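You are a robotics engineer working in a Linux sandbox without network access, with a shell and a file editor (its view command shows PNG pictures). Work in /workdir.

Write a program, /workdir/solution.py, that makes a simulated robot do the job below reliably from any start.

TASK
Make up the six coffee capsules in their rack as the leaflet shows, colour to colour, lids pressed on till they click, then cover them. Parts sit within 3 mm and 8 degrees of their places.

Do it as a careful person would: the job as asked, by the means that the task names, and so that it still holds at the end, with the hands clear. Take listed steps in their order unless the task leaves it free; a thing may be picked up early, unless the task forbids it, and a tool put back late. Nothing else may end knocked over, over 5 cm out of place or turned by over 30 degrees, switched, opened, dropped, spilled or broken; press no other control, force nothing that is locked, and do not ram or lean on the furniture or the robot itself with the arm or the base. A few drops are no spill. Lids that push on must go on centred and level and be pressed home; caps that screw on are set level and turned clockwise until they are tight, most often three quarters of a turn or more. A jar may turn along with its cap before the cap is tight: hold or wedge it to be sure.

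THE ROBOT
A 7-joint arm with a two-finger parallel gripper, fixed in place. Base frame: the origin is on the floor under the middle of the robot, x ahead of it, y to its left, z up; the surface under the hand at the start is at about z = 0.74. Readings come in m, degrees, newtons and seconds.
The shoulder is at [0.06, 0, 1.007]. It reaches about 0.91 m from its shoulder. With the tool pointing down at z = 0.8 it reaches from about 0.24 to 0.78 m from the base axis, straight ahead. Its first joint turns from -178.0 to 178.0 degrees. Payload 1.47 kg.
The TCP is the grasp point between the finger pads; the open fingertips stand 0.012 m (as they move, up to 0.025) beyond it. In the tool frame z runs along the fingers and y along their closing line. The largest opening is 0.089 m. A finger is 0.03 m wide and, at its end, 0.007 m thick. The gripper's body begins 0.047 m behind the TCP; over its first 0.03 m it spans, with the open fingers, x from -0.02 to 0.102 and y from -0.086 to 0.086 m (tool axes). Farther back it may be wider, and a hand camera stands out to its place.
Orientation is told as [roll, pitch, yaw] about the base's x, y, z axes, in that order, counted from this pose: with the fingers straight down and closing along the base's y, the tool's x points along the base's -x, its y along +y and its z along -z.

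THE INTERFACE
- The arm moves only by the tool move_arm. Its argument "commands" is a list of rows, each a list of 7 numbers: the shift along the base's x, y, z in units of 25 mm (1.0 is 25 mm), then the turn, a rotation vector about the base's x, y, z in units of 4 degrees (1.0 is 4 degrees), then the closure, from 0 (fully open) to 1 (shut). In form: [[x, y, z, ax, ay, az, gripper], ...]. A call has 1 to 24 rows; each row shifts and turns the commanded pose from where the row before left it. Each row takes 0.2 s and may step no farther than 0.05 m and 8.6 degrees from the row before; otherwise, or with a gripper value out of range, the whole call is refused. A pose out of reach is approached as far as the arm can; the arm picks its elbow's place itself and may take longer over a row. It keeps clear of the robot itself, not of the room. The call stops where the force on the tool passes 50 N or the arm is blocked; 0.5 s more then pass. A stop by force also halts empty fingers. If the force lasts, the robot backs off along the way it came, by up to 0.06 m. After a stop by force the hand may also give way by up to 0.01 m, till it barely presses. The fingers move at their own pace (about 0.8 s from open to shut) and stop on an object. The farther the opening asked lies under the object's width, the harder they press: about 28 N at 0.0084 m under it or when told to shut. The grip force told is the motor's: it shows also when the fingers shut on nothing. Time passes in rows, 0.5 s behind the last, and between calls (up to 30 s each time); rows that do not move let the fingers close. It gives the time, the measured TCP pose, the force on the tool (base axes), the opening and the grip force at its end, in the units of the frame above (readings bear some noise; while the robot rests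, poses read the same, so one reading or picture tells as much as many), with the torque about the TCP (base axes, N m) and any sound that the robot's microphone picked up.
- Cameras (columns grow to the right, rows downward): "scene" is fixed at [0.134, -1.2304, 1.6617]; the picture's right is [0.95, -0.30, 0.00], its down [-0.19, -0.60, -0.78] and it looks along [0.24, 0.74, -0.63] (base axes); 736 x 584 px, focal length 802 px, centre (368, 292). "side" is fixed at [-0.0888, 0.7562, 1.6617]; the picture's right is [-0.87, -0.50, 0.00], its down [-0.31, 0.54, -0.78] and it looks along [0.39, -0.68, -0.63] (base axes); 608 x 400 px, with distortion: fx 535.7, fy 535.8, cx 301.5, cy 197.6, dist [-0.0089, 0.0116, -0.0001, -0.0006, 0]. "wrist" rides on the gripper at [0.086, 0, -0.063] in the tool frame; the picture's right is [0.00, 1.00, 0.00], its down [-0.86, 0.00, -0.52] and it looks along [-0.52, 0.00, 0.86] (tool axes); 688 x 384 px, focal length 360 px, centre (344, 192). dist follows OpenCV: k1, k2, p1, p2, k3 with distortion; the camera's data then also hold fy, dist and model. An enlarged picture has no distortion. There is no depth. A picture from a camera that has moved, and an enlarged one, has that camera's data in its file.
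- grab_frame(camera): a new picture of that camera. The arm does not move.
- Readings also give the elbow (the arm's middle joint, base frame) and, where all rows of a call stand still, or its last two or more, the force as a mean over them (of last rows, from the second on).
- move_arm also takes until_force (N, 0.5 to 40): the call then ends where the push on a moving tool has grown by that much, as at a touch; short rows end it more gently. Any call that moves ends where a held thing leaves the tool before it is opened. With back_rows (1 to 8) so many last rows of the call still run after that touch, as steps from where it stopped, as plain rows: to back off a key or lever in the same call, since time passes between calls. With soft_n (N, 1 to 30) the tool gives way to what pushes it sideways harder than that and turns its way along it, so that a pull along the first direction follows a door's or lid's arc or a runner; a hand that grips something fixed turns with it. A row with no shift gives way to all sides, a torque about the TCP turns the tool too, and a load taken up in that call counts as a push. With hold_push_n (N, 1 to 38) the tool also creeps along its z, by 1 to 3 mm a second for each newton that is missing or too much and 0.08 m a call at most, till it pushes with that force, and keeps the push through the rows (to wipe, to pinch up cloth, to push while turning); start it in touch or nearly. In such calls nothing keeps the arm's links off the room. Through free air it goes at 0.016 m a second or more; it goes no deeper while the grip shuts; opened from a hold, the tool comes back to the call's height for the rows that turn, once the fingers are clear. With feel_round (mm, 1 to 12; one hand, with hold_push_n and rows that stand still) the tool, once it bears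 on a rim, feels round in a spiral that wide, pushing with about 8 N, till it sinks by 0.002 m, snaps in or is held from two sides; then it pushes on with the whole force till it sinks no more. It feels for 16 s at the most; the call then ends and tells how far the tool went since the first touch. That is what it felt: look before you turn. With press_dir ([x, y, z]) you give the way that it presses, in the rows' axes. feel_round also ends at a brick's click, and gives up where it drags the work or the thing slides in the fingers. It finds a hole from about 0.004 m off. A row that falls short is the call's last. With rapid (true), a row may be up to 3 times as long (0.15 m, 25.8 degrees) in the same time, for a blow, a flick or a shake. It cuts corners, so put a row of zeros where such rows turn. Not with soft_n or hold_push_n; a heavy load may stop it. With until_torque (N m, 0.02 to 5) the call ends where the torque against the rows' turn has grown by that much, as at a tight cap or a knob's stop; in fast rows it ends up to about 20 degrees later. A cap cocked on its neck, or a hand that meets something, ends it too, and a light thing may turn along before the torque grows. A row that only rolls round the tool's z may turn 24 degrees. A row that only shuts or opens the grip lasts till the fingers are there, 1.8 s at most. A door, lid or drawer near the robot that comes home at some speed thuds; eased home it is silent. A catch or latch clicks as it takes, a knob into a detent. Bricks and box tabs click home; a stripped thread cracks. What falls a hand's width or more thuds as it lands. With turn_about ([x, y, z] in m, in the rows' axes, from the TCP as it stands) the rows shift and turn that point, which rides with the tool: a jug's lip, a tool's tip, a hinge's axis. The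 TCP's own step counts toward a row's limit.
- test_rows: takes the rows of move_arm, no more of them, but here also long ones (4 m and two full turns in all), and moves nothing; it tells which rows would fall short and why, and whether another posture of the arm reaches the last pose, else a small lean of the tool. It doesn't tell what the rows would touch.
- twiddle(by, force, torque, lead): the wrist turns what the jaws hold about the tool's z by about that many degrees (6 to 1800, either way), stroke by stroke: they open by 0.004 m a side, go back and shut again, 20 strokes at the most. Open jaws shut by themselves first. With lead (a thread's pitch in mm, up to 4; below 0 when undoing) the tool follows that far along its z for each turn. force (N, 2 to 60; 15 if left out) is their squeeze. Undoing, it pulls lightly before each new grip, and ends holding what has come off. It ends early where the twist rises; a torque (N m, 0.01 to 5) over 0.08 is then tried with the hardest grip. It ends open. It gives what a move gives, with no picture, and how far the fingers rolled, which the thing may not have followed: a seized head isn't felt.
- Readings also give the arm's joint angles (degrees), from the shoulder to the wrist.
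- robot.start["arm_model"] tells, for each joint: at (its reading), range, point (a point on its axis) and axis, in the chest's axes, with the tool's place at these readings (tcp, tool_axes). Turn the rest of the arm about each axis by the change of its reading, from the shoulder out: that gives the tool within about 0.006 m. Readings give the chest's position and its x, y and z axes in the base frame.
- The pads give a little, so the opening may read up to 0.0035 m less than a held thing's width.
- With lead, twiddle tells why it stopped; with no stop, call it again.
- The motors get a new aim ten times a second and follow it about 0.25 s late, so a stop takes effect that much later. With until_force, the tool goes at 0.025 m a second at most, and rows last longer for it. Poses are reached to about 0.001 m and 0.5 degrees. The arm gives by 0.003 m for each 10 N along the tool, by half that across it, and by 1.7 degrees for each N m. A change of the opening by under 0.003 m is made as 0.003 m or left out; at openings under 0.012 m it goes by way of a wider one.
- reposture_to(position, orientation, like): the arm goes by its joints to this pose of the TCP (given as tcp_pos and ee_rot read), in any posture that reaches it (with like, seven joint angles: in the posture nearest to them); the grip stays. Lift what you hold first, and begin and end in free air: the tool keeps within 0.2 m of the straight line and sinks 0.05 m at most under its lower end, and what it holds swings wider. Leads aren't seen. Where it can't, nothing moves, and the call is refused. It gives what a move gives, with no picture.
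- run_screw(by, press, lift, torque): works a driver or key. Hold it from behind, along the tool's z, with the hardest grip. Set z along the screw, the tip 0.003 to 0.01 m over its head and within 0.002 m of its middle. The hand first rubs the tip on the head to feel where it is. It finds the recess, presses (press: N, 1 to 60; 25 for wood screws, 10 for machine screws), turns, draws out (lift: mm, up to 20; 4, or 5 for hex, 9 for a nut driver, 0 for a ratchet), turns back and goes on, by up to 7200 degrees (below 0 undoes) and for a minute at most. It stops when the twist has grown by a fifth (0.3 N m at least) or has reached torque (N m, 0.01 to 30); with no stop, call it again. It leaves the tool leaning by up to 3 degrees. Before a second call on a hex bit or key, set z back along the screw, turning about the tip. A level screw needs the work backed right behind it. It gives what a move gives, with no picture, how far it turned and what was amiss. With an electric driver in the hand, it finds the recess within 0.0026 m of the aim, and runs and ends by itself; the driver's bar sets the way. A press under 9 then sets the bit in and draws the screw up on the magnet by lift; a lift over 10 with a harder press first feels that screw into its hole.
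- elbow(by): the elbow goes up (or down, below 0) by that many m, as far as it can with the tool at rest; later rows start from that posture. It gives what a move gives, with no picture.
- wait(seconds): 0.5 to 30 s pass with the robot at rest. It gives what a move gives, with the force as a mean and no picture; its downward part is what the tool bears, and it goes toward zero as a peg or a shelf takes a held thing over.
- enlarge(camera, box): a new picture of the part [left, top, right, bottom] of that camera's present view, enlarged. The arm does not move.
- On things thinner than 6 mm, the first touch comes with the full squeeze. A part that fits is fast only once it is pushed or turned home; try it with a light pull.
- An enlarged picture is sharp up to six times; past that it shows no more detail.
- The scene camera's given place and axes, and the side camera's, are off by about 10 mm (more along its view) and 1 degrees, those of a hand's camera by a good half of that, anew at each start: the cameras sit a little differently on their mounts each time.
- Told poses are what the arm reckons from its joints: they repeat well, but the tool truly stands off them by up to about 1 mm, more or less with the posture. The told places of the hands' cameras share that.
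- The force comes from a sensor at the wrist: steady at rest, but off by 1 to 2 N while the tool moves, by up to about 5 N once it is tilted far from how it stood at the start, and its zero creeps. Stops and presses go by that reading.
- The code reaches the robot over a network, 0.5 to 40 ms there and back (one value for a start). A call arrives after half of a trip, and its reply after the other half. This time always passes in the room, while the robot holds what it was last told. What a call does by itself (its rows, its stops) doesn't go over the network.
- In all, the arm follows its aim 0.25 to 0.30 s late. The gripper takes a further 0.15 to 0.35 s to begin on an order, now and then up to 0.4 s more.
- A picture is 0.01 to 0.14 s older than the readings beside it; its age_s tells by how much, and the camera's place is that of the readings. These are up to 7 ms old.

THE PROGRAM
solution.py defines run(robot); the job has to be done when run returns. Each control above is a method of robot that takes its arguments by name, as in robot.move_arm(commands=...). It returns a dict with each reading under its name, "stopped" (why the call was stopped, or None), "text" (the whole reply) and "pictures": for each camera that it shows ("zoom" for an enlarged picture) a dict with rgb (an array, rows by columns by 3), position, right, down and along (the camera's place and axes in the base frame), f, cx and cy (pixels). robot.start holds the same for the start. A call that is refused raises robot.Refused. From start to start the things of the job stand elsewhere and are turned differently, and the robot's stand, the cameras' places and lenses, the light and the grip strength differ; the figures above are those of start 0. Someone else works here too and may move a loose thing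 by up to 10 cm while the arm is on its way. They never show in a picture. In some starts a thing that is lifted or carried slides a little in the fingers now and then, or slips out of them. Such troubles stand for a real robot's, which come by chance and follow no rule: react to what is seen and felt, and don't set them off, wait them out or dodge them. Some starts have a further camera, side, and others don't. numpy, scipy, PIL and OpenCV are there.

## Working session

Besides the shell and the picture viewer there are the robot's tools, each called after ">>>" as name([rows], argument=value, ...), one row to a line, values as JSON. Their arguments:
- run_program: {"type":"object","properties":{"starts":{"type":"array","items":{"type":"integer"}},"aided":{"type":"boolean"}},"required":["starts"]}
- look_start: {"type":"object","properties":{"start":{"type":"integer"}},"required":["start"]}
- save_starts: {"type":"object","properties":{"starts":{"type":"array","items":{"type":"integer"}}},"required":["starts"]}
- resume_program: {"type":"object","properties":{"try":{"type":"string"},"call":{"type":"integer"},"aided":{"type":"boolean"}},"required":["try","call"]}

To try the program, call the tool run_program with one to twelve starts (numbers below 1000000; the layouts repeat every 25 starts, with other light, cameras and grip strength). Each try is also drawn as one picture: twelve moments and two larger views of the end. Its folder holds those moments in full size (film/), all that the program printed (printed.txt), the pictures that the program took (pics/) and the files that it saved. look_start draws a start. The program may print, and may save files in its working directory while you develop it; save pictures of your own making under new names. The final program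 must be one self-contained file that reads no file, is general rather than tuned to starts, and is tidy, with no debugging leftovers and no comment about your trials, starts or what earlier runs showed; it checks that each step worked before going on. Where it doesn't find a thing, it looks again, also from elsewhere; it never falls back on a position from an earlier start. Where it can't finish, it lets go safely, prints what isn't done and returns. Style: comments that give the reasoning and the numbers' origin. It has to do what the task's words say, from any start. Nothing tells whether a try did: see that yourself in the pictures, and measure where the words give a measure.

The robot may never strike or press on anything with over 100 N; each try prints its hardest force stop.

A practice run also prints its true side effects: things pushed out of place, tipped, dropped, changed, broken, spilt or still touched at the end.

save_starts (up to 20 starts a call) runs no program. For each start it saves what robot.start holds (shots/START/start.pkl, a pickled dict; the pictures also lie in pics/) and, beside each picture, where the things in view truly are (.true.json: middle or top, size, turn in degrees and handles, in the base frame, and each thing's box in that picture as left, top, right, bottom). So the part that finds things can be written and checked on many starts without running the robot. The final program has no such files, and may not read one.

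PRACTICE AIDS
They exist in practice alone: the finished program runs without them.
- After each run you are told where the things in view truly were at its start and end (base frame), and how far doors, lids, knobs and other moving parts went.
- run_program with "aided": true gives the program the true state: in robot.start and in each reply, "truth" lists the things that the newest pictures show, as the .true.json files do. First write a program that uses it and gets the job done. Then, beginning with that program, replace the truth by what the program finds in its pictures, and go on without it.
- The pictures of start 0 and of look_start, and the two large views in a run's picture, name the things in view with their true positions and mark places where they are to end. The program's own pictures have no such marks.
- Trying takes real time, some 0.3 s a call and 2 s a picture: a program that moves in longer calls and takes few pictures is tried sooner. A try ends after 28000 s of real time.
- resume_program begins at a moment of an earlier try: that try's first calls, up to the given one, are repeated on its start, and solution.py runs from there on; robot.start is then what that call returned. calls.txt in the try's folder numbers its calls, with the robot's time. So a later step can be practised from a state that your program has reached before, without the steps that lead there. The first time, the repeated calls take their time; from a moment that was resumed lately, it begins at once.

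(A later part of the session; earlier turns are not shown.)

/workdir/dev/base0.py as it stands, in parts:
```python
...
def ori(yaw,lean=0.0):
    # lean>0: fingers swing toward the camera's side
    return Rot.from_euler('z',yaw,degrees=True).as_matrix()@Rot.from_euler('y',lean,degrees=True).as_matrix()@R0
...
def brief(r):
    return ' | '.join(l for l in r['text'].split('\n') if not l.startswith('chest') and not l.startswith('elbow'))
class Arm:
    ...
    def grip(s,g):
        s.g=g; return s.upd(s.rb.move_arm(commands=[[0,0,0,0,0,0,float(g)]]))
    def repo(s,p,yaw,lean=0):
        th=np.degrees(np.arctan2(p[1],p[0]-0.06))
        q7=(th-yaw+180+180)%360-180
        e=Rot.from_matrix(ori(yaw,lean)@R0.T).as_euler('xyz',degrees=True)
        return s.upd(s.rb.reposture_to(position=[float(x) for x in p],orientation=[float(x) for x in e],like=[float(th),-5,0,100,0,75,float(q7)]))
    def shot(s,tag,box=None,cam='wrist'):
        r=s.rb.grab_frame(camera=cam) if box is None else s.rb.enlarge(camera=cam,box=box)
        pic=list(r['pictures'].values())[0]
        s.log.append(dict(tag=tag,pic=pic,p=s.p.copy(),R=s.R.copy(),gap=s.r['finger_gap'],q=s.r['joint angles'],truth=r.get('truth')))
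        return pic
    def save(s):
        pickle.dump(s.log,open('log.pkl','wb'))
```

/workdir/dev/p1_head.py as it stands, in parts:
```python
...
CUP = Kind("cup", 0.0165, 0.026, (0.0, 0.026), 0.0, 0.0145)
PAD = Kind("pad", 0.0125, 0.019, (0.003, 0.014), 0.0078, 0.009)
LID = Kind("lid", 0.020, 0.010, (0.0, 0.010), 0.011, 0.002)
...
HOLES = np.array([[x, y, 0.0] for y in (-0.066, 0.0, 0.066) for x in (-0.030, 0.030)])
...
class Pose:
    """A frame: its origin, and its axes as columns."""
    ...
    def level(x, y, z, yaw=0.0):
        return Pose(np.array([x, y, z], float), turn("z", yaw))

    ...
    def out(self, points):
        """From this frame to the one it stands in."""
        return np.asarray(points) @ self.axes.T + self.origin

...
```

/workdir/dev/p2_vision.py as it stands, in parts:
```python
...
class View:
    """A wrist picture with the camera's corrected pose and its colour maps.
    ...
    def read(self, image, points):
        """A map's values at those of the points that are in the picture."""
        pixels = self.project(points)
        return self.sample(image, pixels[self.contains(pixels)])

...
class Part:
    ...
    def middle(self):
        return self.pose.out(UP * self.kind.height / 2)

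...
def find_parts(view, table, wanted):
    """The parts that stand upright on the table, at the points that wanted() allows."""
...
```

```bash
cd /workdir; ls; ls dev; cat dev/p1_head.py; cat dev/p2_vision.py
```

```text
dev
mont.py
pics
runs
shots
solution.py
start0
base0.py
cal.pkl
cal0.pkl
ex1.py
ex2.py
ex3.py
ex4.py
m1.py
m2.py
p1_head.py
p2_vision.py
t_parts.py
v0.py
v1.py
v2.py
v3.py
"""Make up six coffee capsules in their rack, then put the cover over them.

The order is the leaflet's: all cups, all pads, all lids, the cover. Everything
is found with the wrist camera, whose mount is first calibrated on the rack's
printed rings. Each part is looked at before it is taken, measured again in the
fingers above its place, set down by feel and checked afterwards.

Lengths are in metres, angles in degrees unless a name says otherwise.
"""
from dataclasses import dataclass
from functools import cached_property

import cv2
import numpy as np
from scipy.ndimage import gaussian_filter1d, map_coordinates
from scipy.optimize import least_squares
from scipy.spatial.transform import Rotation

# ---------------------------------------------------------------------------
# The things of the job. Sizes are measured in calibrated close-up pictures.
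# ---------------------------------------------------------------------------

COLOURS = ("red", "gold", "teal")
NOMINAL_TABLE = 0.74            # from the robot's description; a touch refines it


@dataclass(frozen=True)
class Kind:
    """A round part. Its frame has the origin under its foot and z along its axis."""
    name: str
    radius: float
    height: float
    painted: tuple              # the coloured stretch of its wall, from and to
    disc: float                 # radius of the disc on its top, 0 for none
    tips: float                 # how far above its foot the fingertips end


# A cup sinks 12 mm into the rack, so the fingers stay above that. A pad has to
# enter its cup before the fingers meet the rim. A lid is held as low as can be.
CUP = Kind("cup", 0.0165, 0.026, (0.0, 0.026), 0.0, 0.0145)
PAD = Kind("pad", 0.0125, 0.019, (0.003, 0.014), 0.0078, 0.009)
LID = Kind("lid", 0.020, 0.010, (0.0, 0.010), 0.011, 0.002)

# The rack's frame: origin in the middle of the metal block's top, y along the
# three colours, the labels toward -x.
HOLES = np.array([[x, y, 0.0] for y in (-0.066, 0.0, 0.066) for x in (-0.030, 0.030)])
RING_RADIUS = 0.0251
BLOCK_HALF = (0.0575, 0.0955)
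BLOCK_TOP = 0.0222              # above the table
HOLE_DEPTH = 0.012              # the holes end on the wooden base
BASE_X, BASE_HALF_Y = (-0.089, 0.069), 0.107

# The cover's frame: origin in the middle of its lower rim, y along its length.
COVER_HALF = (0.0625, 0.1005)
COVER_HEIGHT = 0.036
KNOB_RADIUS, KNOB_TOP = 0.011, 0.058

# The leaflet's frame: origin in the middle of its foot, x away from the reader.
LEAFLET_HALF, LEAFLET_LENGTH, LEAFLET_SLOPE = 0.21, 0.30, np.radians(65)

UP = np.array([0.0, 0.0, 1.0])


def turn(axis, degrees):
    return Rotation.from_euler(axis, degrees, degrees=True).as_matrix()


def heading(vector):
    return float(np.degrees(np.arctan2(vector[1], vector[0])))


def wrap(degrees, period=360.0):
    return (degrees + period / 2) % period - period / 2


def ramp(values, low, high):
    return np.clip((values - low) / (high - low), 0.0, 1.0)


def circle(count):
    """Level unit vectors, evenly spread."""
    angles = (np.arange(count) + 0.5) * 2 * np.pi / count
    return np.column_stack([np.cos(angles), np.sin(angles), np.zeros(count)])


def lattice(xs, ys, zs):
    return np.stack(np.meshgrid(xs, ys, zs, indexing="ij"), -1).reshape(-1, 3)


@dataclass(frozen=True, eq=False)
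class Pose:
    """A frame: its origin, and its axes as columns."""
    origin: np.ndarray
    axes: np.ndarray

    @staticmethod
    def level(x, y, z, yaw=0.0):
        return Pose(np.array([x, y, z], float), turn("z", yaw))

    @property
    def yaw(self):
        return heading(self.axes[:, 0])

    @property
    def tilt(self):
        return float(np.degrees(np.arccos(np.clip(self.axes[2, 2], -1, 1))))

    def out(self, points):
        """From this frame to the one it stands in."""
        return np.asarray(points) @ self.axes.T + self.origin

    def into(self, points):
        return (np.asarray(points) - self.origin) @ self.axes

    def __matmul__(self, inner):
        return Pose(self.out(inner.origin), self.axes @ inner.axes)

    def inverse(self):
        return Pose(self.into(np.zeros(3)), self.axes.T)

    def nudged(self, change):
        """Shifted and turned (radians) along its own axes."""
        return self @ Pose(np.asarray(change[:3]), Rotation.from_rotvec(change[3:6]).as_matrix())


# ---------------------------------------------------------------------------
# Pictures
# ---------------------------------------------------------------------------

BEIGE = np.array([172.0, 157.0, 124.0])     # the table top, until its tint is measured


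class View:
    """A wrist picture with the camera's corrected pose and its colour maps.

    Colours are judged as log ratios against the table top, which takes out the
    exposure and the colour cast. In (warm, yellow) the paints lie at about red
    (0.85, -0.1), gold (0.2, 0.6), teal (-0.7, -0.25); the knob at (0.16, 0.2);
    paper, metal and the clear cover between (-0.03, -0.05) and (-0.06, -0.15).
    """

    def __init__(self, picture, mount=np.zeros(6), tint=BEIGE):
        self.picture = picture
        told = np.column_stack([picture["right"], picture["down"], picture["along"]])
        self.told = Pose(np.array(picture["position"], float), Rotation.from_matrix(told).as_matrix())
        self.camera = self.told.nudged(mount)
        self.rgb = np.asarray(picture["rgb"], np.float32)
        self.tint = np.asarray(tint, np.float32)
        self.focal = picture["f"]
        self.centre = np.array([picture["cx"], picture["cy"]])
        self.size = np.array(self.rgb.shape[1::-1])

    def project(self, points, camera=None):
        local = (camera or self.camera).into(points)
        return local[..., :2] / np.maximum(local[..., 2:], 1e-3) * self.focal + self.centre

    def on_plane(self, pixel, z):
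        """Where a pixel's ray meets the level plane at z; None if it never does."""
        ray = self.camera.axes @ np.append((pixel - self.centre) / self.focal, 1.0)
        return self.camera.origin + ray * (z - self.camera.origin[2]) / ray[2] if ray[2] < -0.1 else None

    def contains(self, pixels, margin=1.0):
        return ((pixels > margin) & (pixels < self.size - margin)).all(-1)

    def pixels_per_metre(self, point):
        return self.focal / max(self.camera.into(point)[2], 0.02)

    @staticmethod
    def sample(image, pixels):
        if image.ndim == 3:
            return np.stack([View.sample(image[..., k], pixels) for k in range(3)], -1)
        return map_coordinates(image, [pixels[..., 1] - 0.5, pixels[..., 0] - 0.5], order=1, mode="nearest")

    def read(self, image, points):
        """A map's values at those of the points that are in the picture."""
        pixels = self.project(points)
        return self.sample(image, pixels[self.contains(pixels)])

    def tones(self, blur):
        """Warmth, yellowness and lightness, all zero on the bare table."""
        # The offset of 5 % keeps the grain of dark pixels from looking coloured.
        logs = np.log(cv2.GaussianBlur(self.rgb, (0, 0), blur) / self.tint + 0.05)
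        warm, yellow, light = logs[..., 0] - logs[..., 1], logs[..., 1] - logs[..., 2], logs[..., 1]
        table = (np.hypot(warm, yellow) < 0.04) & (light > -0.5)
        return warm, yellow, light - (np.median(light[table]) if table.mean() > 0.02 else 0.0)

    @cached_property
    def paint(self):
        """For each colour, from 0 to 1, how surely a pixel shows it."""
        warm, yellow, _ = self.tones(0.5)
        return {"red": ramp(warm - np.maximum(yellow, 0), 0.22, 0.42),
                "gold": ramp(yellow - 0.4 * np.abs(warm), 0.19, 0.35),
                "teal": ramp(-warm - 0.3 * np.abs(yellow), 0.12, 0.28)}

    @cached_property
    def stuff(self):
        """The same for the pale materials, whose tints need more smoothing."""
        warm, yellow, light = self.tones(1.2)
        grey = ramp(-(warm + yellow), 0.03, 0.08) * ramp(warm, -0.25, -0.15)
        return {"table": ramp(np.hypot(warm, yellow), 0.06, 0.03) * ramp(light, -0.5, -0.3),
                "wood": ramp(np.hypot(warm - 0.18, yellow - 0.22), 0.16, 0.08) * ramp(light, -0.8, -0.6),
                "clear": grey * ramp(light, -0.9, -0.7),
                "paper": grey * ramp(light, -0.25, -0.05)}


# ---------------------------------------------------------------------------
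# Fitting outlines to edges
# ---------------------------------------------------------------------------

@dataclass
class Outline:
    """Points of a thing's frame at which a map should fall from 1 to 0."""
    points: np.ndarray
    tangents: np.ndarray
    inner: np.ndarray           # for each point, one on the side where the map is 1

    @staticmethod
    def join(pieces):
        return Outline(*(np.vstack([np.broadcast_to(piece[k], piece[0].shape) for piece in pieces])
                         for k in range(3)))

    def only(self, keep):
        return Outline(self.points[keep], self.tangents[keep], self.inner[keep])

    def in_picture(self, view, pose):
        """Its pixels, and the unit normals there that point away from the inner side."""
        pixels = view.project(pose.out(self.points))
        along = view.project(pose.out(self.points + 1e-4 * self.tangents)) - pixels
        normals = along[:, ::-1] * [1, -1] / np.linalg.norm(along, axis=1, keepdims=True).clip(1e-9)
        side = ((pixels - view.project(pose.out(self.inner))) * normals).sum(1)
        return pixels, normals * np.where(side < 0, -1.0, 1.0)[:, None]


def find_edges(view, image, pose, outline, reach):
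    """Search across an outline for its edges: (points, edge pixels, normals).

    The map picks the right edge; the plain colour step beside it gives its place
    to a fraction of a pixel, free of the map's thresholds.
    """
    pixels, normals = outline.in_picture(view, pose)
    span = max(reach * view.pixels_per_metre(pose.origin), 2.0) + 2.0
    steps = np.arange(-span, span + 0.01, 0.5)
    lines = pixels[:, None] + normals[:, None] * steps[:, None]
    fall = -gaussian_filter1d(view.sample(image, lines), 2.0, axis=1, order=1, mode="nearest")
    best = (fall * (1 - 0.5 * (steps / span) ** 2))[:, 4:-4].argmax(1) + 4
    rows = np.arange(len(best))
    found = (fall[rows, best] > 0.06) & view.contains(lines[rows, best], 2.5)

    colours = view.sample(view.rgb, lines)
    step = colours[rows, best - 4] - colours[rows, best + 4]
    slope = -gaussian_filter1d((colours * step[:, None]).sum(-1), 1.4, axis=1, order=1, mode="nearest")
    peak = np.where(np.abs(np.arange(len(steps)) - best[:, None]) <= 3, slope, -np.inf).argmax(1)
    left, middle, right = (slope[rows, peak + k] for k in (-1, 0, 1))
    shift = np.clip(0.5 * (left - right) / np.minimum(left - 2 * middle + right, -1e-6), -1, 1)
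    edges = pixels + normals * (steps[peak] + 0.5 * shift)[:, None]
    return outline.points[found], edges[found], normals[found]


def fit_pose(view, pose, outlines, slack, reaches):
    """Move a pose until its outlines lie on the picture's edges.

    outlines(view, pose) lists (map, Outline) pairs. slack tells how far the pose
    may be off along and about (radians) its own axes; zero holds that freedom.
    reaches are the search widths, coarse to fine. Gives the pose and the share
    of the outline that ended within a pixel of an edge.
    """
    slack = np.asarray(slack, float)
    basis = np.diag(slack)[slack > 0]
    first, state, share = pose, np.zeros(len(basis)), 0.0
    for reach in reaches:
        pairs = outlines(view, pose)
        found = [find_edges(view, image, pose, outline, reach) for image, outline in pairs]
        points, edges, normals = (np.vstack(column) for column in zip(*found))
        if len(points) < 8:
            return pose, 0.0

        def misses(trial):
            return ((view.project(first.nudged(trial @ basis).out(points)) - edges) * normals).sum(1)

        # Gauss-Newton; an edge counts for less the farther off it is.
        tolerated = max(0.25 * reach * view.pixels_per_metre(pose.origin), 0.6)
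        for _ in range(4):
            miss = misses(state)
            slopes = np.column_stack([(misses(state + 0.01 * unit) - miss) / 0.01 for unit in np.eye(len(state))])
            weighted = slopes.T / (1 + (miss / tolerated) ** 2)
            state = state - np.linalg.solve(weighted @ slopes + np.eye(len(state)), weighted @ miss + state)
        pose = first.nudged(state @ basis)
        visible = sum(view.contains(view.project(pose.out(outline.points))).sum() for _, outline in pairs)
        share = (np.abs(misses(state)) < 1.0).sum() / max(visible, 1)
    return pose, share


def contrast(view, pose, pairs, offset=0.0015):
    """How fully the maps are 1 just inside the outlines and 0 just outside: 1 at best."""
    steps = []
    for image, outline in pairs:
        pixels, normals = outline.in_picture(view, pose)
        across = normals * max(offset * view.pixels_per_metre(pose.origin), 1.5)
        step = view.sample(image, pixels - across) - view.sample(image, pixels + across)
        steps.append(step * view.contains(pixels))
    return float(np.concatenate(steps).mean())


def round_outline(kind, eye):
    """The edges of a part's paint, as seen from the point eye of its frame."""
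    out = circle(40)
    round_about = np.cross(UP, out)
    wall_seen = out @ eye > kind.radius
    low, high = kind.painted
    pieces = []
    for z, end_seen in ((low, eye[2] < 0), (high, eye[2] > kind.height)):
        rim = out * kind.radius + UP * z
        if kind is PAD:         # a band between plain ends
            keep = out @ eye > kind.radius + 0.25 * np.hypot(*eye[:2])
            pieces.append((rim[keep], round_about[keep], out[keep] * kind.radius + UP * (low + high) / 2))
        else:                   # painted all over, so only the silhouette shows
            keep = wall_seen != end_seen
            pieces.append((rim[keep], round_about[keep], UP * kind.height / 2))
    away = np.hypot(*eye[:2])
    if away > 0.4 * abs(eye[2]):
        grazing = np.degrees(np.arccos(min(kind.radius / away, 1.0)))
        heights = np.arange(low + 0.002, high - 0.001, 0.004)[:, None]
        for side in (-1, 1):
            flank = turn("z", heading(eye) + side * grazing)[:, 0] * kind.radius
            pieces.append((flank + UP * heights, UP, UP * heights))
    if kind.disc and eye[2] > kind.height + 0.25 * away:
        top = UP * kind.height
        pieces.append((out * kind.disc + top, round_about, out * kind.disc * (0.5 if kind is PAD else 1.5) + top))
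    return Outline.join(pieces)


def part_outlines(kind, colour):
    return lambda view, pose: [(view.paint[colour], round_outline(kind, pose.into(view.camera.origin)))]


@dataclass(eq=False)
class Part:
    kind: Kind
    colour: str
    pose: Pose
    score: float = 1.0

    @property
    def middle(self):
        return self.pose.out(UP * self.kind.height / 2)

    def __str__(self):
        return f"{self.colour} {self.kind.name}"


def paint_blobs(view, colour, table):
    """The centres of those patches of a colour whose size suits a part."""
    _, _, stats, centres = cv2.connectedComponentsWithStats((view.paint[colour] > 0.5).astype(np.uint8))
    for area, centre in zip(stats[1:, cv2.CC_STAT_AREA], centres[1:] + 0.5):
        point = view.on_plane(centre, table + 0.012)
        # From half a pad's disc up to two lids.
        if point is not None and area >= 12 and 6e-5 < area / view.pixels_per_metre(point) ** 2 < 3e-3:
            yield centre


def find_parts(view, table, wanted):
    """The parts that stand upright on the table, at the points that wanted() allows."""
    guesses = []
    for colour in COLOURS:
        for centre in paint_blobs(view, colour, table):
            if not wanted(view.on_plane(centre, table + 0.012)):
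                continue
            # A pad's patch is either its disc or its band.
            for kind, z in ((CUP, 0.014), (LID, 0.006), (PAD, PAD.height), (PAD, 0.0)):
                outlines = part_outlines(kind, colour)
                pose = Pose.level(*view.on_plane(centre, table + z)[:2], table)
                pose, _ = fit_pose(view, pose, outlines, (0.01, 0.01, 0, 0, 0, 0), (0.007, 0.003, 0.0015))
                guesses.append(Part(kind, colour, pose, contrast(view, pose, outlines(view, pose))))
    return strongest([part for part in guesses if part.score > 0.55])


def strongest(parts):
    """Of parts that claim the same spot, only the best fitting one."""
    kept = []
    for part in sorted(parts, key=lambda part: -part.score):
        if all(np.linalg.norm((part.middle - other.middle)[:2]) > 0.022 for other in kept):
            kept.append(part)
    return kept
```

```bash
cd /workdir; cat dev/base0.py; cat dev/m1.py; cat dev/t_parts.py
```

```text
import numpy as np, pickle, time
from scipy.spatial.transform import Rotation as Rot
R0=np.diag([-1.,1,-1])
SH=np.array([0.06,0.0])
def ori(yaw,lean=0.0):
    # lean>0: fingers swing toward the camera's side
    return Rot.from_euler('z',yaw,degrees=True).as_matrix()@Rot.from_euler('y',lean,degrees=True).as_matrix()@R0
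def rd(r):
    return np.array(r['tcp_pos']),Rot.from_euler('xyz',r['ee_rot'],degrees=True).as_matrix()@R0
def brief(r):
    return ' | '.join(l for l in r['text'].split('\n') if not l.startswith('chest') and not l.startswith('elbow'))
class Arm:
    def __init__(s,robot):
        s.rb=robot; s.r=robot.start; s.p,s.R=rd(s.r); s.g=0.; s.log=[]
    def upd(s,r):
        s.r=r; s.p,s.R=rd(r); return r
    def go(s,p,R=None,g=None,step=0.04,rstep=8,hold=0,**kw):
        p=np.array(p,float); R=s.R if R is None else R
        if g is not None: s.g=g
        d=p-s.p; w=Rot.from_matrix(R@s.R.T).as_rotvec(degrees=True)
        n=max(1,int(np.ceil(max(np.linalg.norm(d)/step,np.linalg.norm(w)/rstep))))
        rows=[[*map(float,d/n/0.025),*map(float,w/n/4),float(s.g)]]*n+[[0,0,0,0,0,0,float(s.g)]]*hold
        for i in range(0,len(rows),24):
            r=s.upd(s.rb.move_arm(commands=rows[i:i+24],**kw))
            if r['stopped']: break
        return r
    def grip(s,g):
        s.g=g; return s.upd(s.rb.move_arm(commands=[[0,0,0,0,0,0,float(g)]]))
    def repo(s,p,yaw,lean=0):
        th=np.degrees(np.arctan2(p[1],p[0]-0.06))
        q7=(th-yaw+180+180)%360-180
        e=Rot.from_matrix(ori(yaw,lean)@R0.T).as_euler('xyz',degrees=True)
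        return s.upd(s.rb.reposture_to(position=[float(x) for x in p],orientation=[float(x) for x in e],like=[float(th),-5,0,100,0,75,float(q7)]))
    def shot(s,tag,box=None,cam='wrist'):
        r=s.rb.grab_frame(camera=cam) if box is None else s.rb.enlarge(camera=cam,box=box)
        pic=list(r['pictures'].values())[0]
        s.log.append(dict(tag=tag,pic=pic,p=s.p.copy(),R=s.R.copy(),gap=s.r['finger_gap'],q=s.r['joint angles'],truth=r.get('truth')))
        return pic
    def save(s):
        pickle.dump(s.log,open('log.pkl','wb'))
import pickle, numpy as np, cv2
from scipy.optimize import least_squares
from scipy.spatial.transform import Rotation as Rot
from scipy.ndimage import map_coordinates
L=[l for l in pickle.load(open('../runs/004_start0/log.pkl','rb')) if l['tag'].startswith('rack')]
def cam(p,c):
    A=np.array([p['right'],p['down'],p['along']]).T
    u,_,v=np.linalg.svd(A);A=u@v
    return p['position']+A@c[:3],A@Rot.from_rotvec(c[3:6]).as_matrix()
def proj(p,c,X):
    o,A=cam(p,c); q=(X-o)@A
    return q[...,:2]/q[...,2:]*p['f']*(1+c[6])+[p['cx'],p['cy']]
def model(x,ang):
    cx,cy,z,yaw,px,py,r=x
    H=np.array([[i*px/2,j*py] for i in (-1,1) for j in (-1,0,1)])
    P=H[:,None]+r*np.c_[np.cos(ang),np.sin(ang)][None]
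    c,s=np.cos(yaw),np.sin(yaw)
    P=P.reshape(-1,2)@np.array([[c,s],[-s,c]])+[cx,cy]
    return np.c_[P,np.full(len(P),z)]
ang=np.linspace(0,2*np.pi,48,endpoint=False)
x=np.array([0.455,-0.217,0.762,0.,0.056,0.066,0.025]); c=np.zeros(7)
def rect(p,c,z,ctr,half=0.13,res=0.0004):
    g=np.arange(-half,half,res); X=np.stack([*np.meshgrid(ctr[0]-g,ctr[1]-g,indexing='ij'),np.full((len(g),len(g)),z)],-1)
    uv=proj(p,c,X).astype(np.float32); return cv2.remap(p['rgb'],uv[...,0]-.5,uv[...,1]-.5,cv2.INTER_LINEAR)
if __name__=='__main__':
  for it,reach in enumerate([0.009,0.005,0.003,0.002,0.0012,0.001]):
    obs=[]
    for l in L:
        p=l['pic']; img=p['rgb'].astype(float)
        P=model(x,ang); x2=x.copy(); x2[6]+=0.001; N=(model(x2,ang)-P)/0.001
        t=np.linspace(-reach,reach,41)
        uv=proj(p,c,P[:,None]+N[:,None]*t[None,:,None])
        ok=((uv>1)&(uv<[686,382])).all((1,2))
        pr=np.stack([map_coordinates(img[...,k],[uv[...,1]-.5,uv[...,0]-.5],order=1) for k in range(3)],-1)
        if it<3: f=pr.max(-1)-pr.min(-1)
        else:
            d=pr[:,:5].mean(1)-pr[:,-5:].mean(1); f=(pr*(d/np.linalg.norm(d,axis=1,keepdims=True).clip(1e-6))[:,None]).sum(-1)
        from scipy.ndimage import gaussian_filter1d
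        g=-gaussian_filter1d(f,1.5,axis=1,order=1)
        k=g[:,1:-1].argmax(1)+1; i=np.arange(len(k))
        ok&=(f[:,:20].max(1)-f[:,20:].min(1)>30)&(pr[:,-1].min(-1)>60)
        dk=0.5*(g[i,k-1]-g[i,k+1])/(g[i,k-1]-2*g[i,k]+g[i,k+1]-1e-9)
        tt=t[k]+dk.clip(-1,1)*(t[1]-t[0])
        e=proj(p,c,P+N*tt[:,None])
        T=proj(p,c,P+np.cross([0,0,1],N)*1e-4)-proj(p,c,P); n=np.c_[T[:,1],-T[:,0]]; n/=np.linalg.norm(n,axis=1,keepdims=True)
        obs.append((p,ok,e,n))
    def res(v,split=False):
        P=model(v[:7],ang); r=[((proj(p,v[7:],P[ok])-e[ok])*n[ok]).sum(1)*360/p['f'] for p,ok,e,n in obs]
        return r if split else np.concatenate(r+[v[7:10]/0.005*.3,v[10:13]/0.01*.3,v[13:]/0.01])
    s=least_squares(res,np.r_[x,c],loss='soft_l1',f_scale=0.3,x_scale=1e-3)
    x,c=s.x[:7],s.x[7:]
    print(x.round(5),(c[:3]*1e3).round(2),np.degrees(c[3:6]).round(2),c[6].round(4),np.median(abs(s.fun)).round(3))
  print([np.median(abs(r)).round(2) for r in res(s.x,True)])
  # per-view rack position
  for p,ok,e,n in obs:
    f=lambda v:((proj(p,c,model(np.r_[v,x[4:]],ang)[ok])-e[ok])*n[ok]).sum(1)
    q=least_squares(f,x[:4],loss='soft_l1',f_scale=.3,x_scale=1e-3); print(((q.x-x[:4])*1e3).round(2),np.median(abs(q.fun)).round(2))
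  pickle.dump((x,c),open('cal0.pkl','wb'))
  from PIL import Image
  Image.fromarray(np.hstack([rect(L[18]['pic'],c,x[2],x[:2]),rect(L[0]['pic'],c,x[2],x[:2]),rect(L[0]['pic'],c,0.75,x[:2])])).save('/tmp/a.png')
exec(open('p1_head.py').read()+open('p2_vision.py').read())
import pickle, time, sys
from v0 import truth
C=pickle.load(open('cal.pkl','rb'))
TINT={0:[176,164,134],1:[176,163,130],2:[172,147,107],3:[160,144,107],4:[179,168,138],5:[175,164,134],6:[174,151,118],7:[178,156,124],8:[175,157,120],9:[176,158,126],10:[163,142,117],11:[161,156,126]}
if __name__=='__main__':
  for st in range(12):
    x,c=C[st]; T=truth(st); rack=Pose.level(*x[:3],np.degrees(x[3]))
    wanted=lambda p: np.hypot(p[0]-.06,p[1])<0.95 and not (abs(rack.into(p)[1])<0.107 and -0.089<rack.into(p)[0]<0.069)
    for run in ('003','005'):
        L=pickle.load(open(f'../runs/{run}_start{st}/log.pkl','rb')); t0=time.time()
        err=[];sc=[];other=[];seen={};wrong=[]
        for l in L:
            v=View(l['pic'],c[:6],TINT[st])
            for p in find_parts(v,0.74,wanted):
                t=min(T,key=lambda t:np.linalg.norm(p.middle[:2]-t['centre'][:2])); d=np.linalg.norm(p.middle[:2]-t['centre'][:2])
                if d<0.02:
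                    n=t['name'].split()
                    if (n[0],n[-1])==(p.colour,p.kind.name):
                        seen[id(t)]=max(seen.get(id(t),0),p.score); sc.append(p.score)
                        if run=='003' or np.linalg.norm(p.middle-v.camera.origin)<0.25: err.append(d)
                    else: wrong.append((t['name'],str(p),round(p.score,2)))
                else: other.append(p)
        other=strongest(other)
        print(st,run,len(seen),'minbest %.2f'%min(seen.values()),'err',(np.percentile(err,[50,95,100])*1e3).round(1),'wrong',wrong,[(str(p),round(p.score,2)) for p in other][3:],'%.1fs/pic'%((time.time()-t0)/len(L)))
```

View /workdir/start0/pics/000_scene.png

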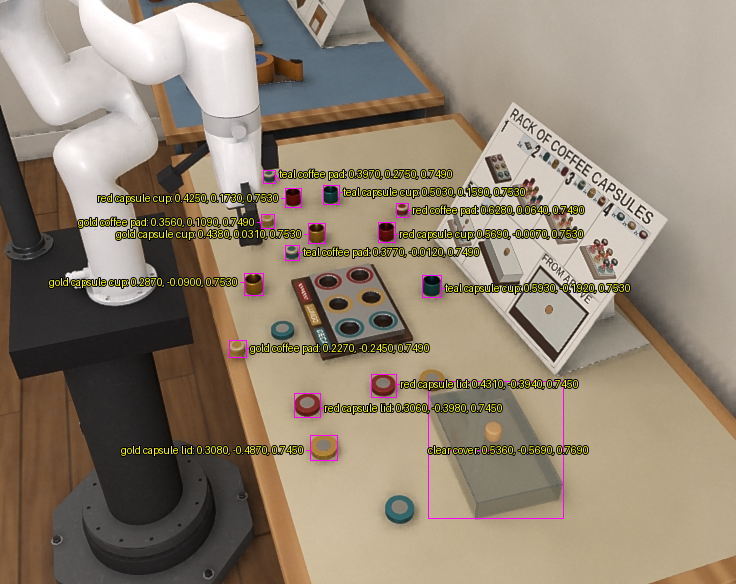

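```bash
cd /workdir/dev; cat > ex5.py <<'EOF'
TIP=lambda gap: np.interp(gap,[0,.025,.033,.04,.0488,.058,.071,.0889],[.025,.0255,.0253,.0244,.0232,.022,.019,.013])
clo=lambda gap: float(np.clip(1-gap/0.0889,0,1))
def run(robot):
    a=Arm(robot); f=open('dev.txt','w')
    def note(t,r): print(t,'|',brief(r),file=f,flush=True)
    x,c=CAL; rack=Pose.level(*x[:3],np.degrees(x[3])); tint=[176,164,134]
    cmd={}
    def go(p,R=None,g=None,**kw):
        if 'p' in cmd: a.p,a.R=cmd['p'],cmd['R']
        R=a.R if R is None else R
        r=a.go(p,R,g,**kw)
        if r['stopped'] or 'stopped in row' in r['text']: cmd['p'],cmd['R']=a.p.copy(),R
        else: cmd['p'],cmd['R']=np.array(p,float),R
        return r
    a.repo([0.42,-0.15,0.95],160); yaw=180
    R=ori(yaw-90)
    def fetch(kind,colour,xy,squeeze,tips):
        w=2*kind.radius
        go([*xy,0.87],R,clo(w+0.016))
        v=View(a.shot('look'+kind.name),c[:6],tint)
        ps=[p for p in find_parts(v,0.74,lambda p:np.linalg.norm(p[:2]-xy)<0.03)]
        print([(str(p),p.middle.round(4),round(p.score,2)) for p in ps],file=f)
        m=ps[0].middle
        z=0.74+tips+TIP(w)
        go([*m[:2],z+0.03]); note('down',go([*m[:2],z],step=0.015))
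        note('grip',a.grip(clo(w-squeeze))); a.shot('grip'+kind.name)
        note('lift',go([*m[:2],0.86])); a.shot('held'+kind.name); a.shot('heldz'+kind.name,[244,150,444,384])
        return z-0.74
    h=rack.out(HOLES[2])
    # cup
    up=fetch(CUP,'gold',np.array([0.287,-0.090]),0.003,0.0145)
    go([*h[:2],0.86]); go([*h[:2],h[2]+up+0.006]); a.shot('hovercup'); a.shot('hovercupz',[244,150,444,384])
    note('insert',go([*h[:2],h[2]+up-0.016],step=0.004,until_force=4)); print('foot',a.p[2]-up,file=f)
    note('open',a.grip(clo(0.042))); go([*h[:2],0.87]); a.shot('aftercup')
    up=fetch(PAD,'gold',np.array([0.356,0.109]),0.003,0.011)
    go([*h[:2],0.86]); go([*h[:2],0.776+up+0.006]); a.shot('hoverpad'); a.shot('hoverpadz',[244,150,444,384])
    note('insert',go([*h[:2],0.776+up-0.016],step=0.004,until_force=3)); print('foot',a.p[2]-up,file=f)
    note('up',go([*h[:2],a.p[2]+0.002]))
    note('open',a.grip(clo(0.033))); go([*h[:2],0.87]); a.shot('afterpad');a.shot('afterpadz',[244,30,444,230])
    up=fetch(LID,'gold',np.array([0.308,-0.487]),0.003,0.002)
    go([*h[:2],0.86]); go([*h[:2],0.776+up+0.006]); a.shot('hoverlid'); a.shot('hoverlidz',[244,150,444,384])
    note('touch',go([*h[:2],0.776+up-0.016],step=0.004,until_force=3)); print('foot',a.p[2]-up,file=f)
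    for k in range(14):
        r=go([*h[:2],cmd['p'][2]-0.001],hold=2); note('press',r); print('foot',a.p[2]-up,file=f)
        if r['wrist_force'][2]>35: break
    a.shot('pressedlid')
    note('up',go([*h[:2],a.p[2]+0.000]))
    note('open',a.grip(clo(0.049))); go([*h[:2],0.87]); a.shot('afterlid');a.shot('afterlidz',[244,30,444,230])
    a.grip(1.0)
    go([*h[:2],0.82]); note('touchlid',go([*h[:2],0.79],step=0.004,until_force=3)); print('tip',a.p[2]-0.025,file=f)
    for k in range(16):
        r=go([*h[:2],cmd['p'][2]-0.001],hold=2); note('press',r); print('tip',a.p[2]-.025,file=f)
        if r['wrist_force'][2]>38: break
    go([*h[:2],0.87]); a.grip(0.0); a.shot('afterpress');a.shot('afterpressz',[244,30,444,230])
    a.shot('scene',[270,240,440,380],'scene')
    a.save()
EOF
python3 - <<'EOF'
import pickle, numpy as np
C=pickle.load(open('cal.pkl','rb')); x,c=C[0]; print(x,c)
src=open('p1_head.py').read()+open('p2_vision.py').read()+open('base0.py').read()+f"\nCAL=(np.array({list(map(float,x))}),np.array({list(map(float,c))}))\n"+open('ex5.py').read()
open('../solution.py','w').write(src)
EOF
```

```text
[ 0.4462999  -0.20014658  0.762221   -0.0010923 ] [ 0.00337531 -0.0044864  -0.00691467  0.00300623 -0.00592557  0.00956266
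  0.        ]
```

>>> run_program(starts=[0], aided=true)

```text
start 0: the program ran to its end; ended at 94 s after 95 calls; force stops 0; side effects: none; picture: runs/007_start0/film.png
truly, at the start (base frame, m): red capsule cup middle [0.425, 0.173, 0.753], turned 86.0 degrees; red coffee pad middle [0.322, 0.054, 0.749], turned 12.0 degrees; red capsule cup middle [0.569, -0.007, 0.753], turned 32.0 degrees; red coffee pad middle [0.628, 0.064, 0.749], turned -147.0 degrees; gold capsule cup middle [0.438, 0.031, 0.753], turned -86.0 degrees; gold coffee pad middle [0.227, -0.245, 0.749], turned 164.0 degrees; gold capsule cup middle [0.287, -0.09, 0.753], turned -67.0 degrees; gold coffee pad middle [0.356, 0.109, 0.749], turned -95.0 degrees; teal capsule cup middle [0.503, 0.159, 0.753], turned -46.0 degrees; teal coffee pad middle [0.397, 0.275, 0.749], turned -163.0 degrees; teal capsule cup middle [0.593, -0.192, 0.753], turned 50.0 degrees; teal coffee pad middle [0.377, -0.012, 0.749], turned -59.0 degrees; clear cover middle [0.536, -0.569, 0.769], turned 87.0 degrees; red capsule lid middle [0.431, -0.394, 0.745], turned 23.0 degrees; red capsule lid middle [0.306, -0.398, 0.745], turned 90.0 degrees; gold capsule lid middle [0.308, -0.487, 0.745], turned -178.0 degrees
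truly, at the end (base frame, m): red capsule cup middle [0.425, 0.173, 0.753], turned 86.0 degrees; red coffee pad middle [0.322, 0.054, 0.749], turned 12.0 degrees; red capsule cup middle [0.569, -0.007, 0.753], turned 32.0 degrees; red coffee pad middle [0.628, 0.064, 0.749], turned -147.0 degrees; gold capsule cup middle [0.438, 0.031, 0.753], turned -86.0 degrees; gold coffee pad middle [0.227, -0.245, 0.749], turned 164.0 degrees; gold capsule cup middle [0.415, -0.2, 0.763], turned -64.0 degrees; gold coffee pad middle [0.415, -0.201, 0.763], turned -88.0 degrees; teal capsule cup middle [0.503, 0.159, 0.753], turned -46.0 degrees; teal coffee pad middle [0.397, 0.275, 0.749], turned -163.0 degrees; teal capsule cup middle [0.593, -0.192, 0.753], turned 50.0 degrees; teal coffee pad middle [0.377, -0.012, 0.749], turned -59.0 degrees; clear cover middle [0.536, -0.569, 0.769], turned 87.0 degrees; red capsule lid middle [0.431, -0.394, 0.745], turned 23.0 degrees; red capsule lid middle [0.306, -0.398, 0.745], turned 90.0 degrees; gold capsule lid middle [0.415, -0.2, 0.775], turned -177.0 degrees
```

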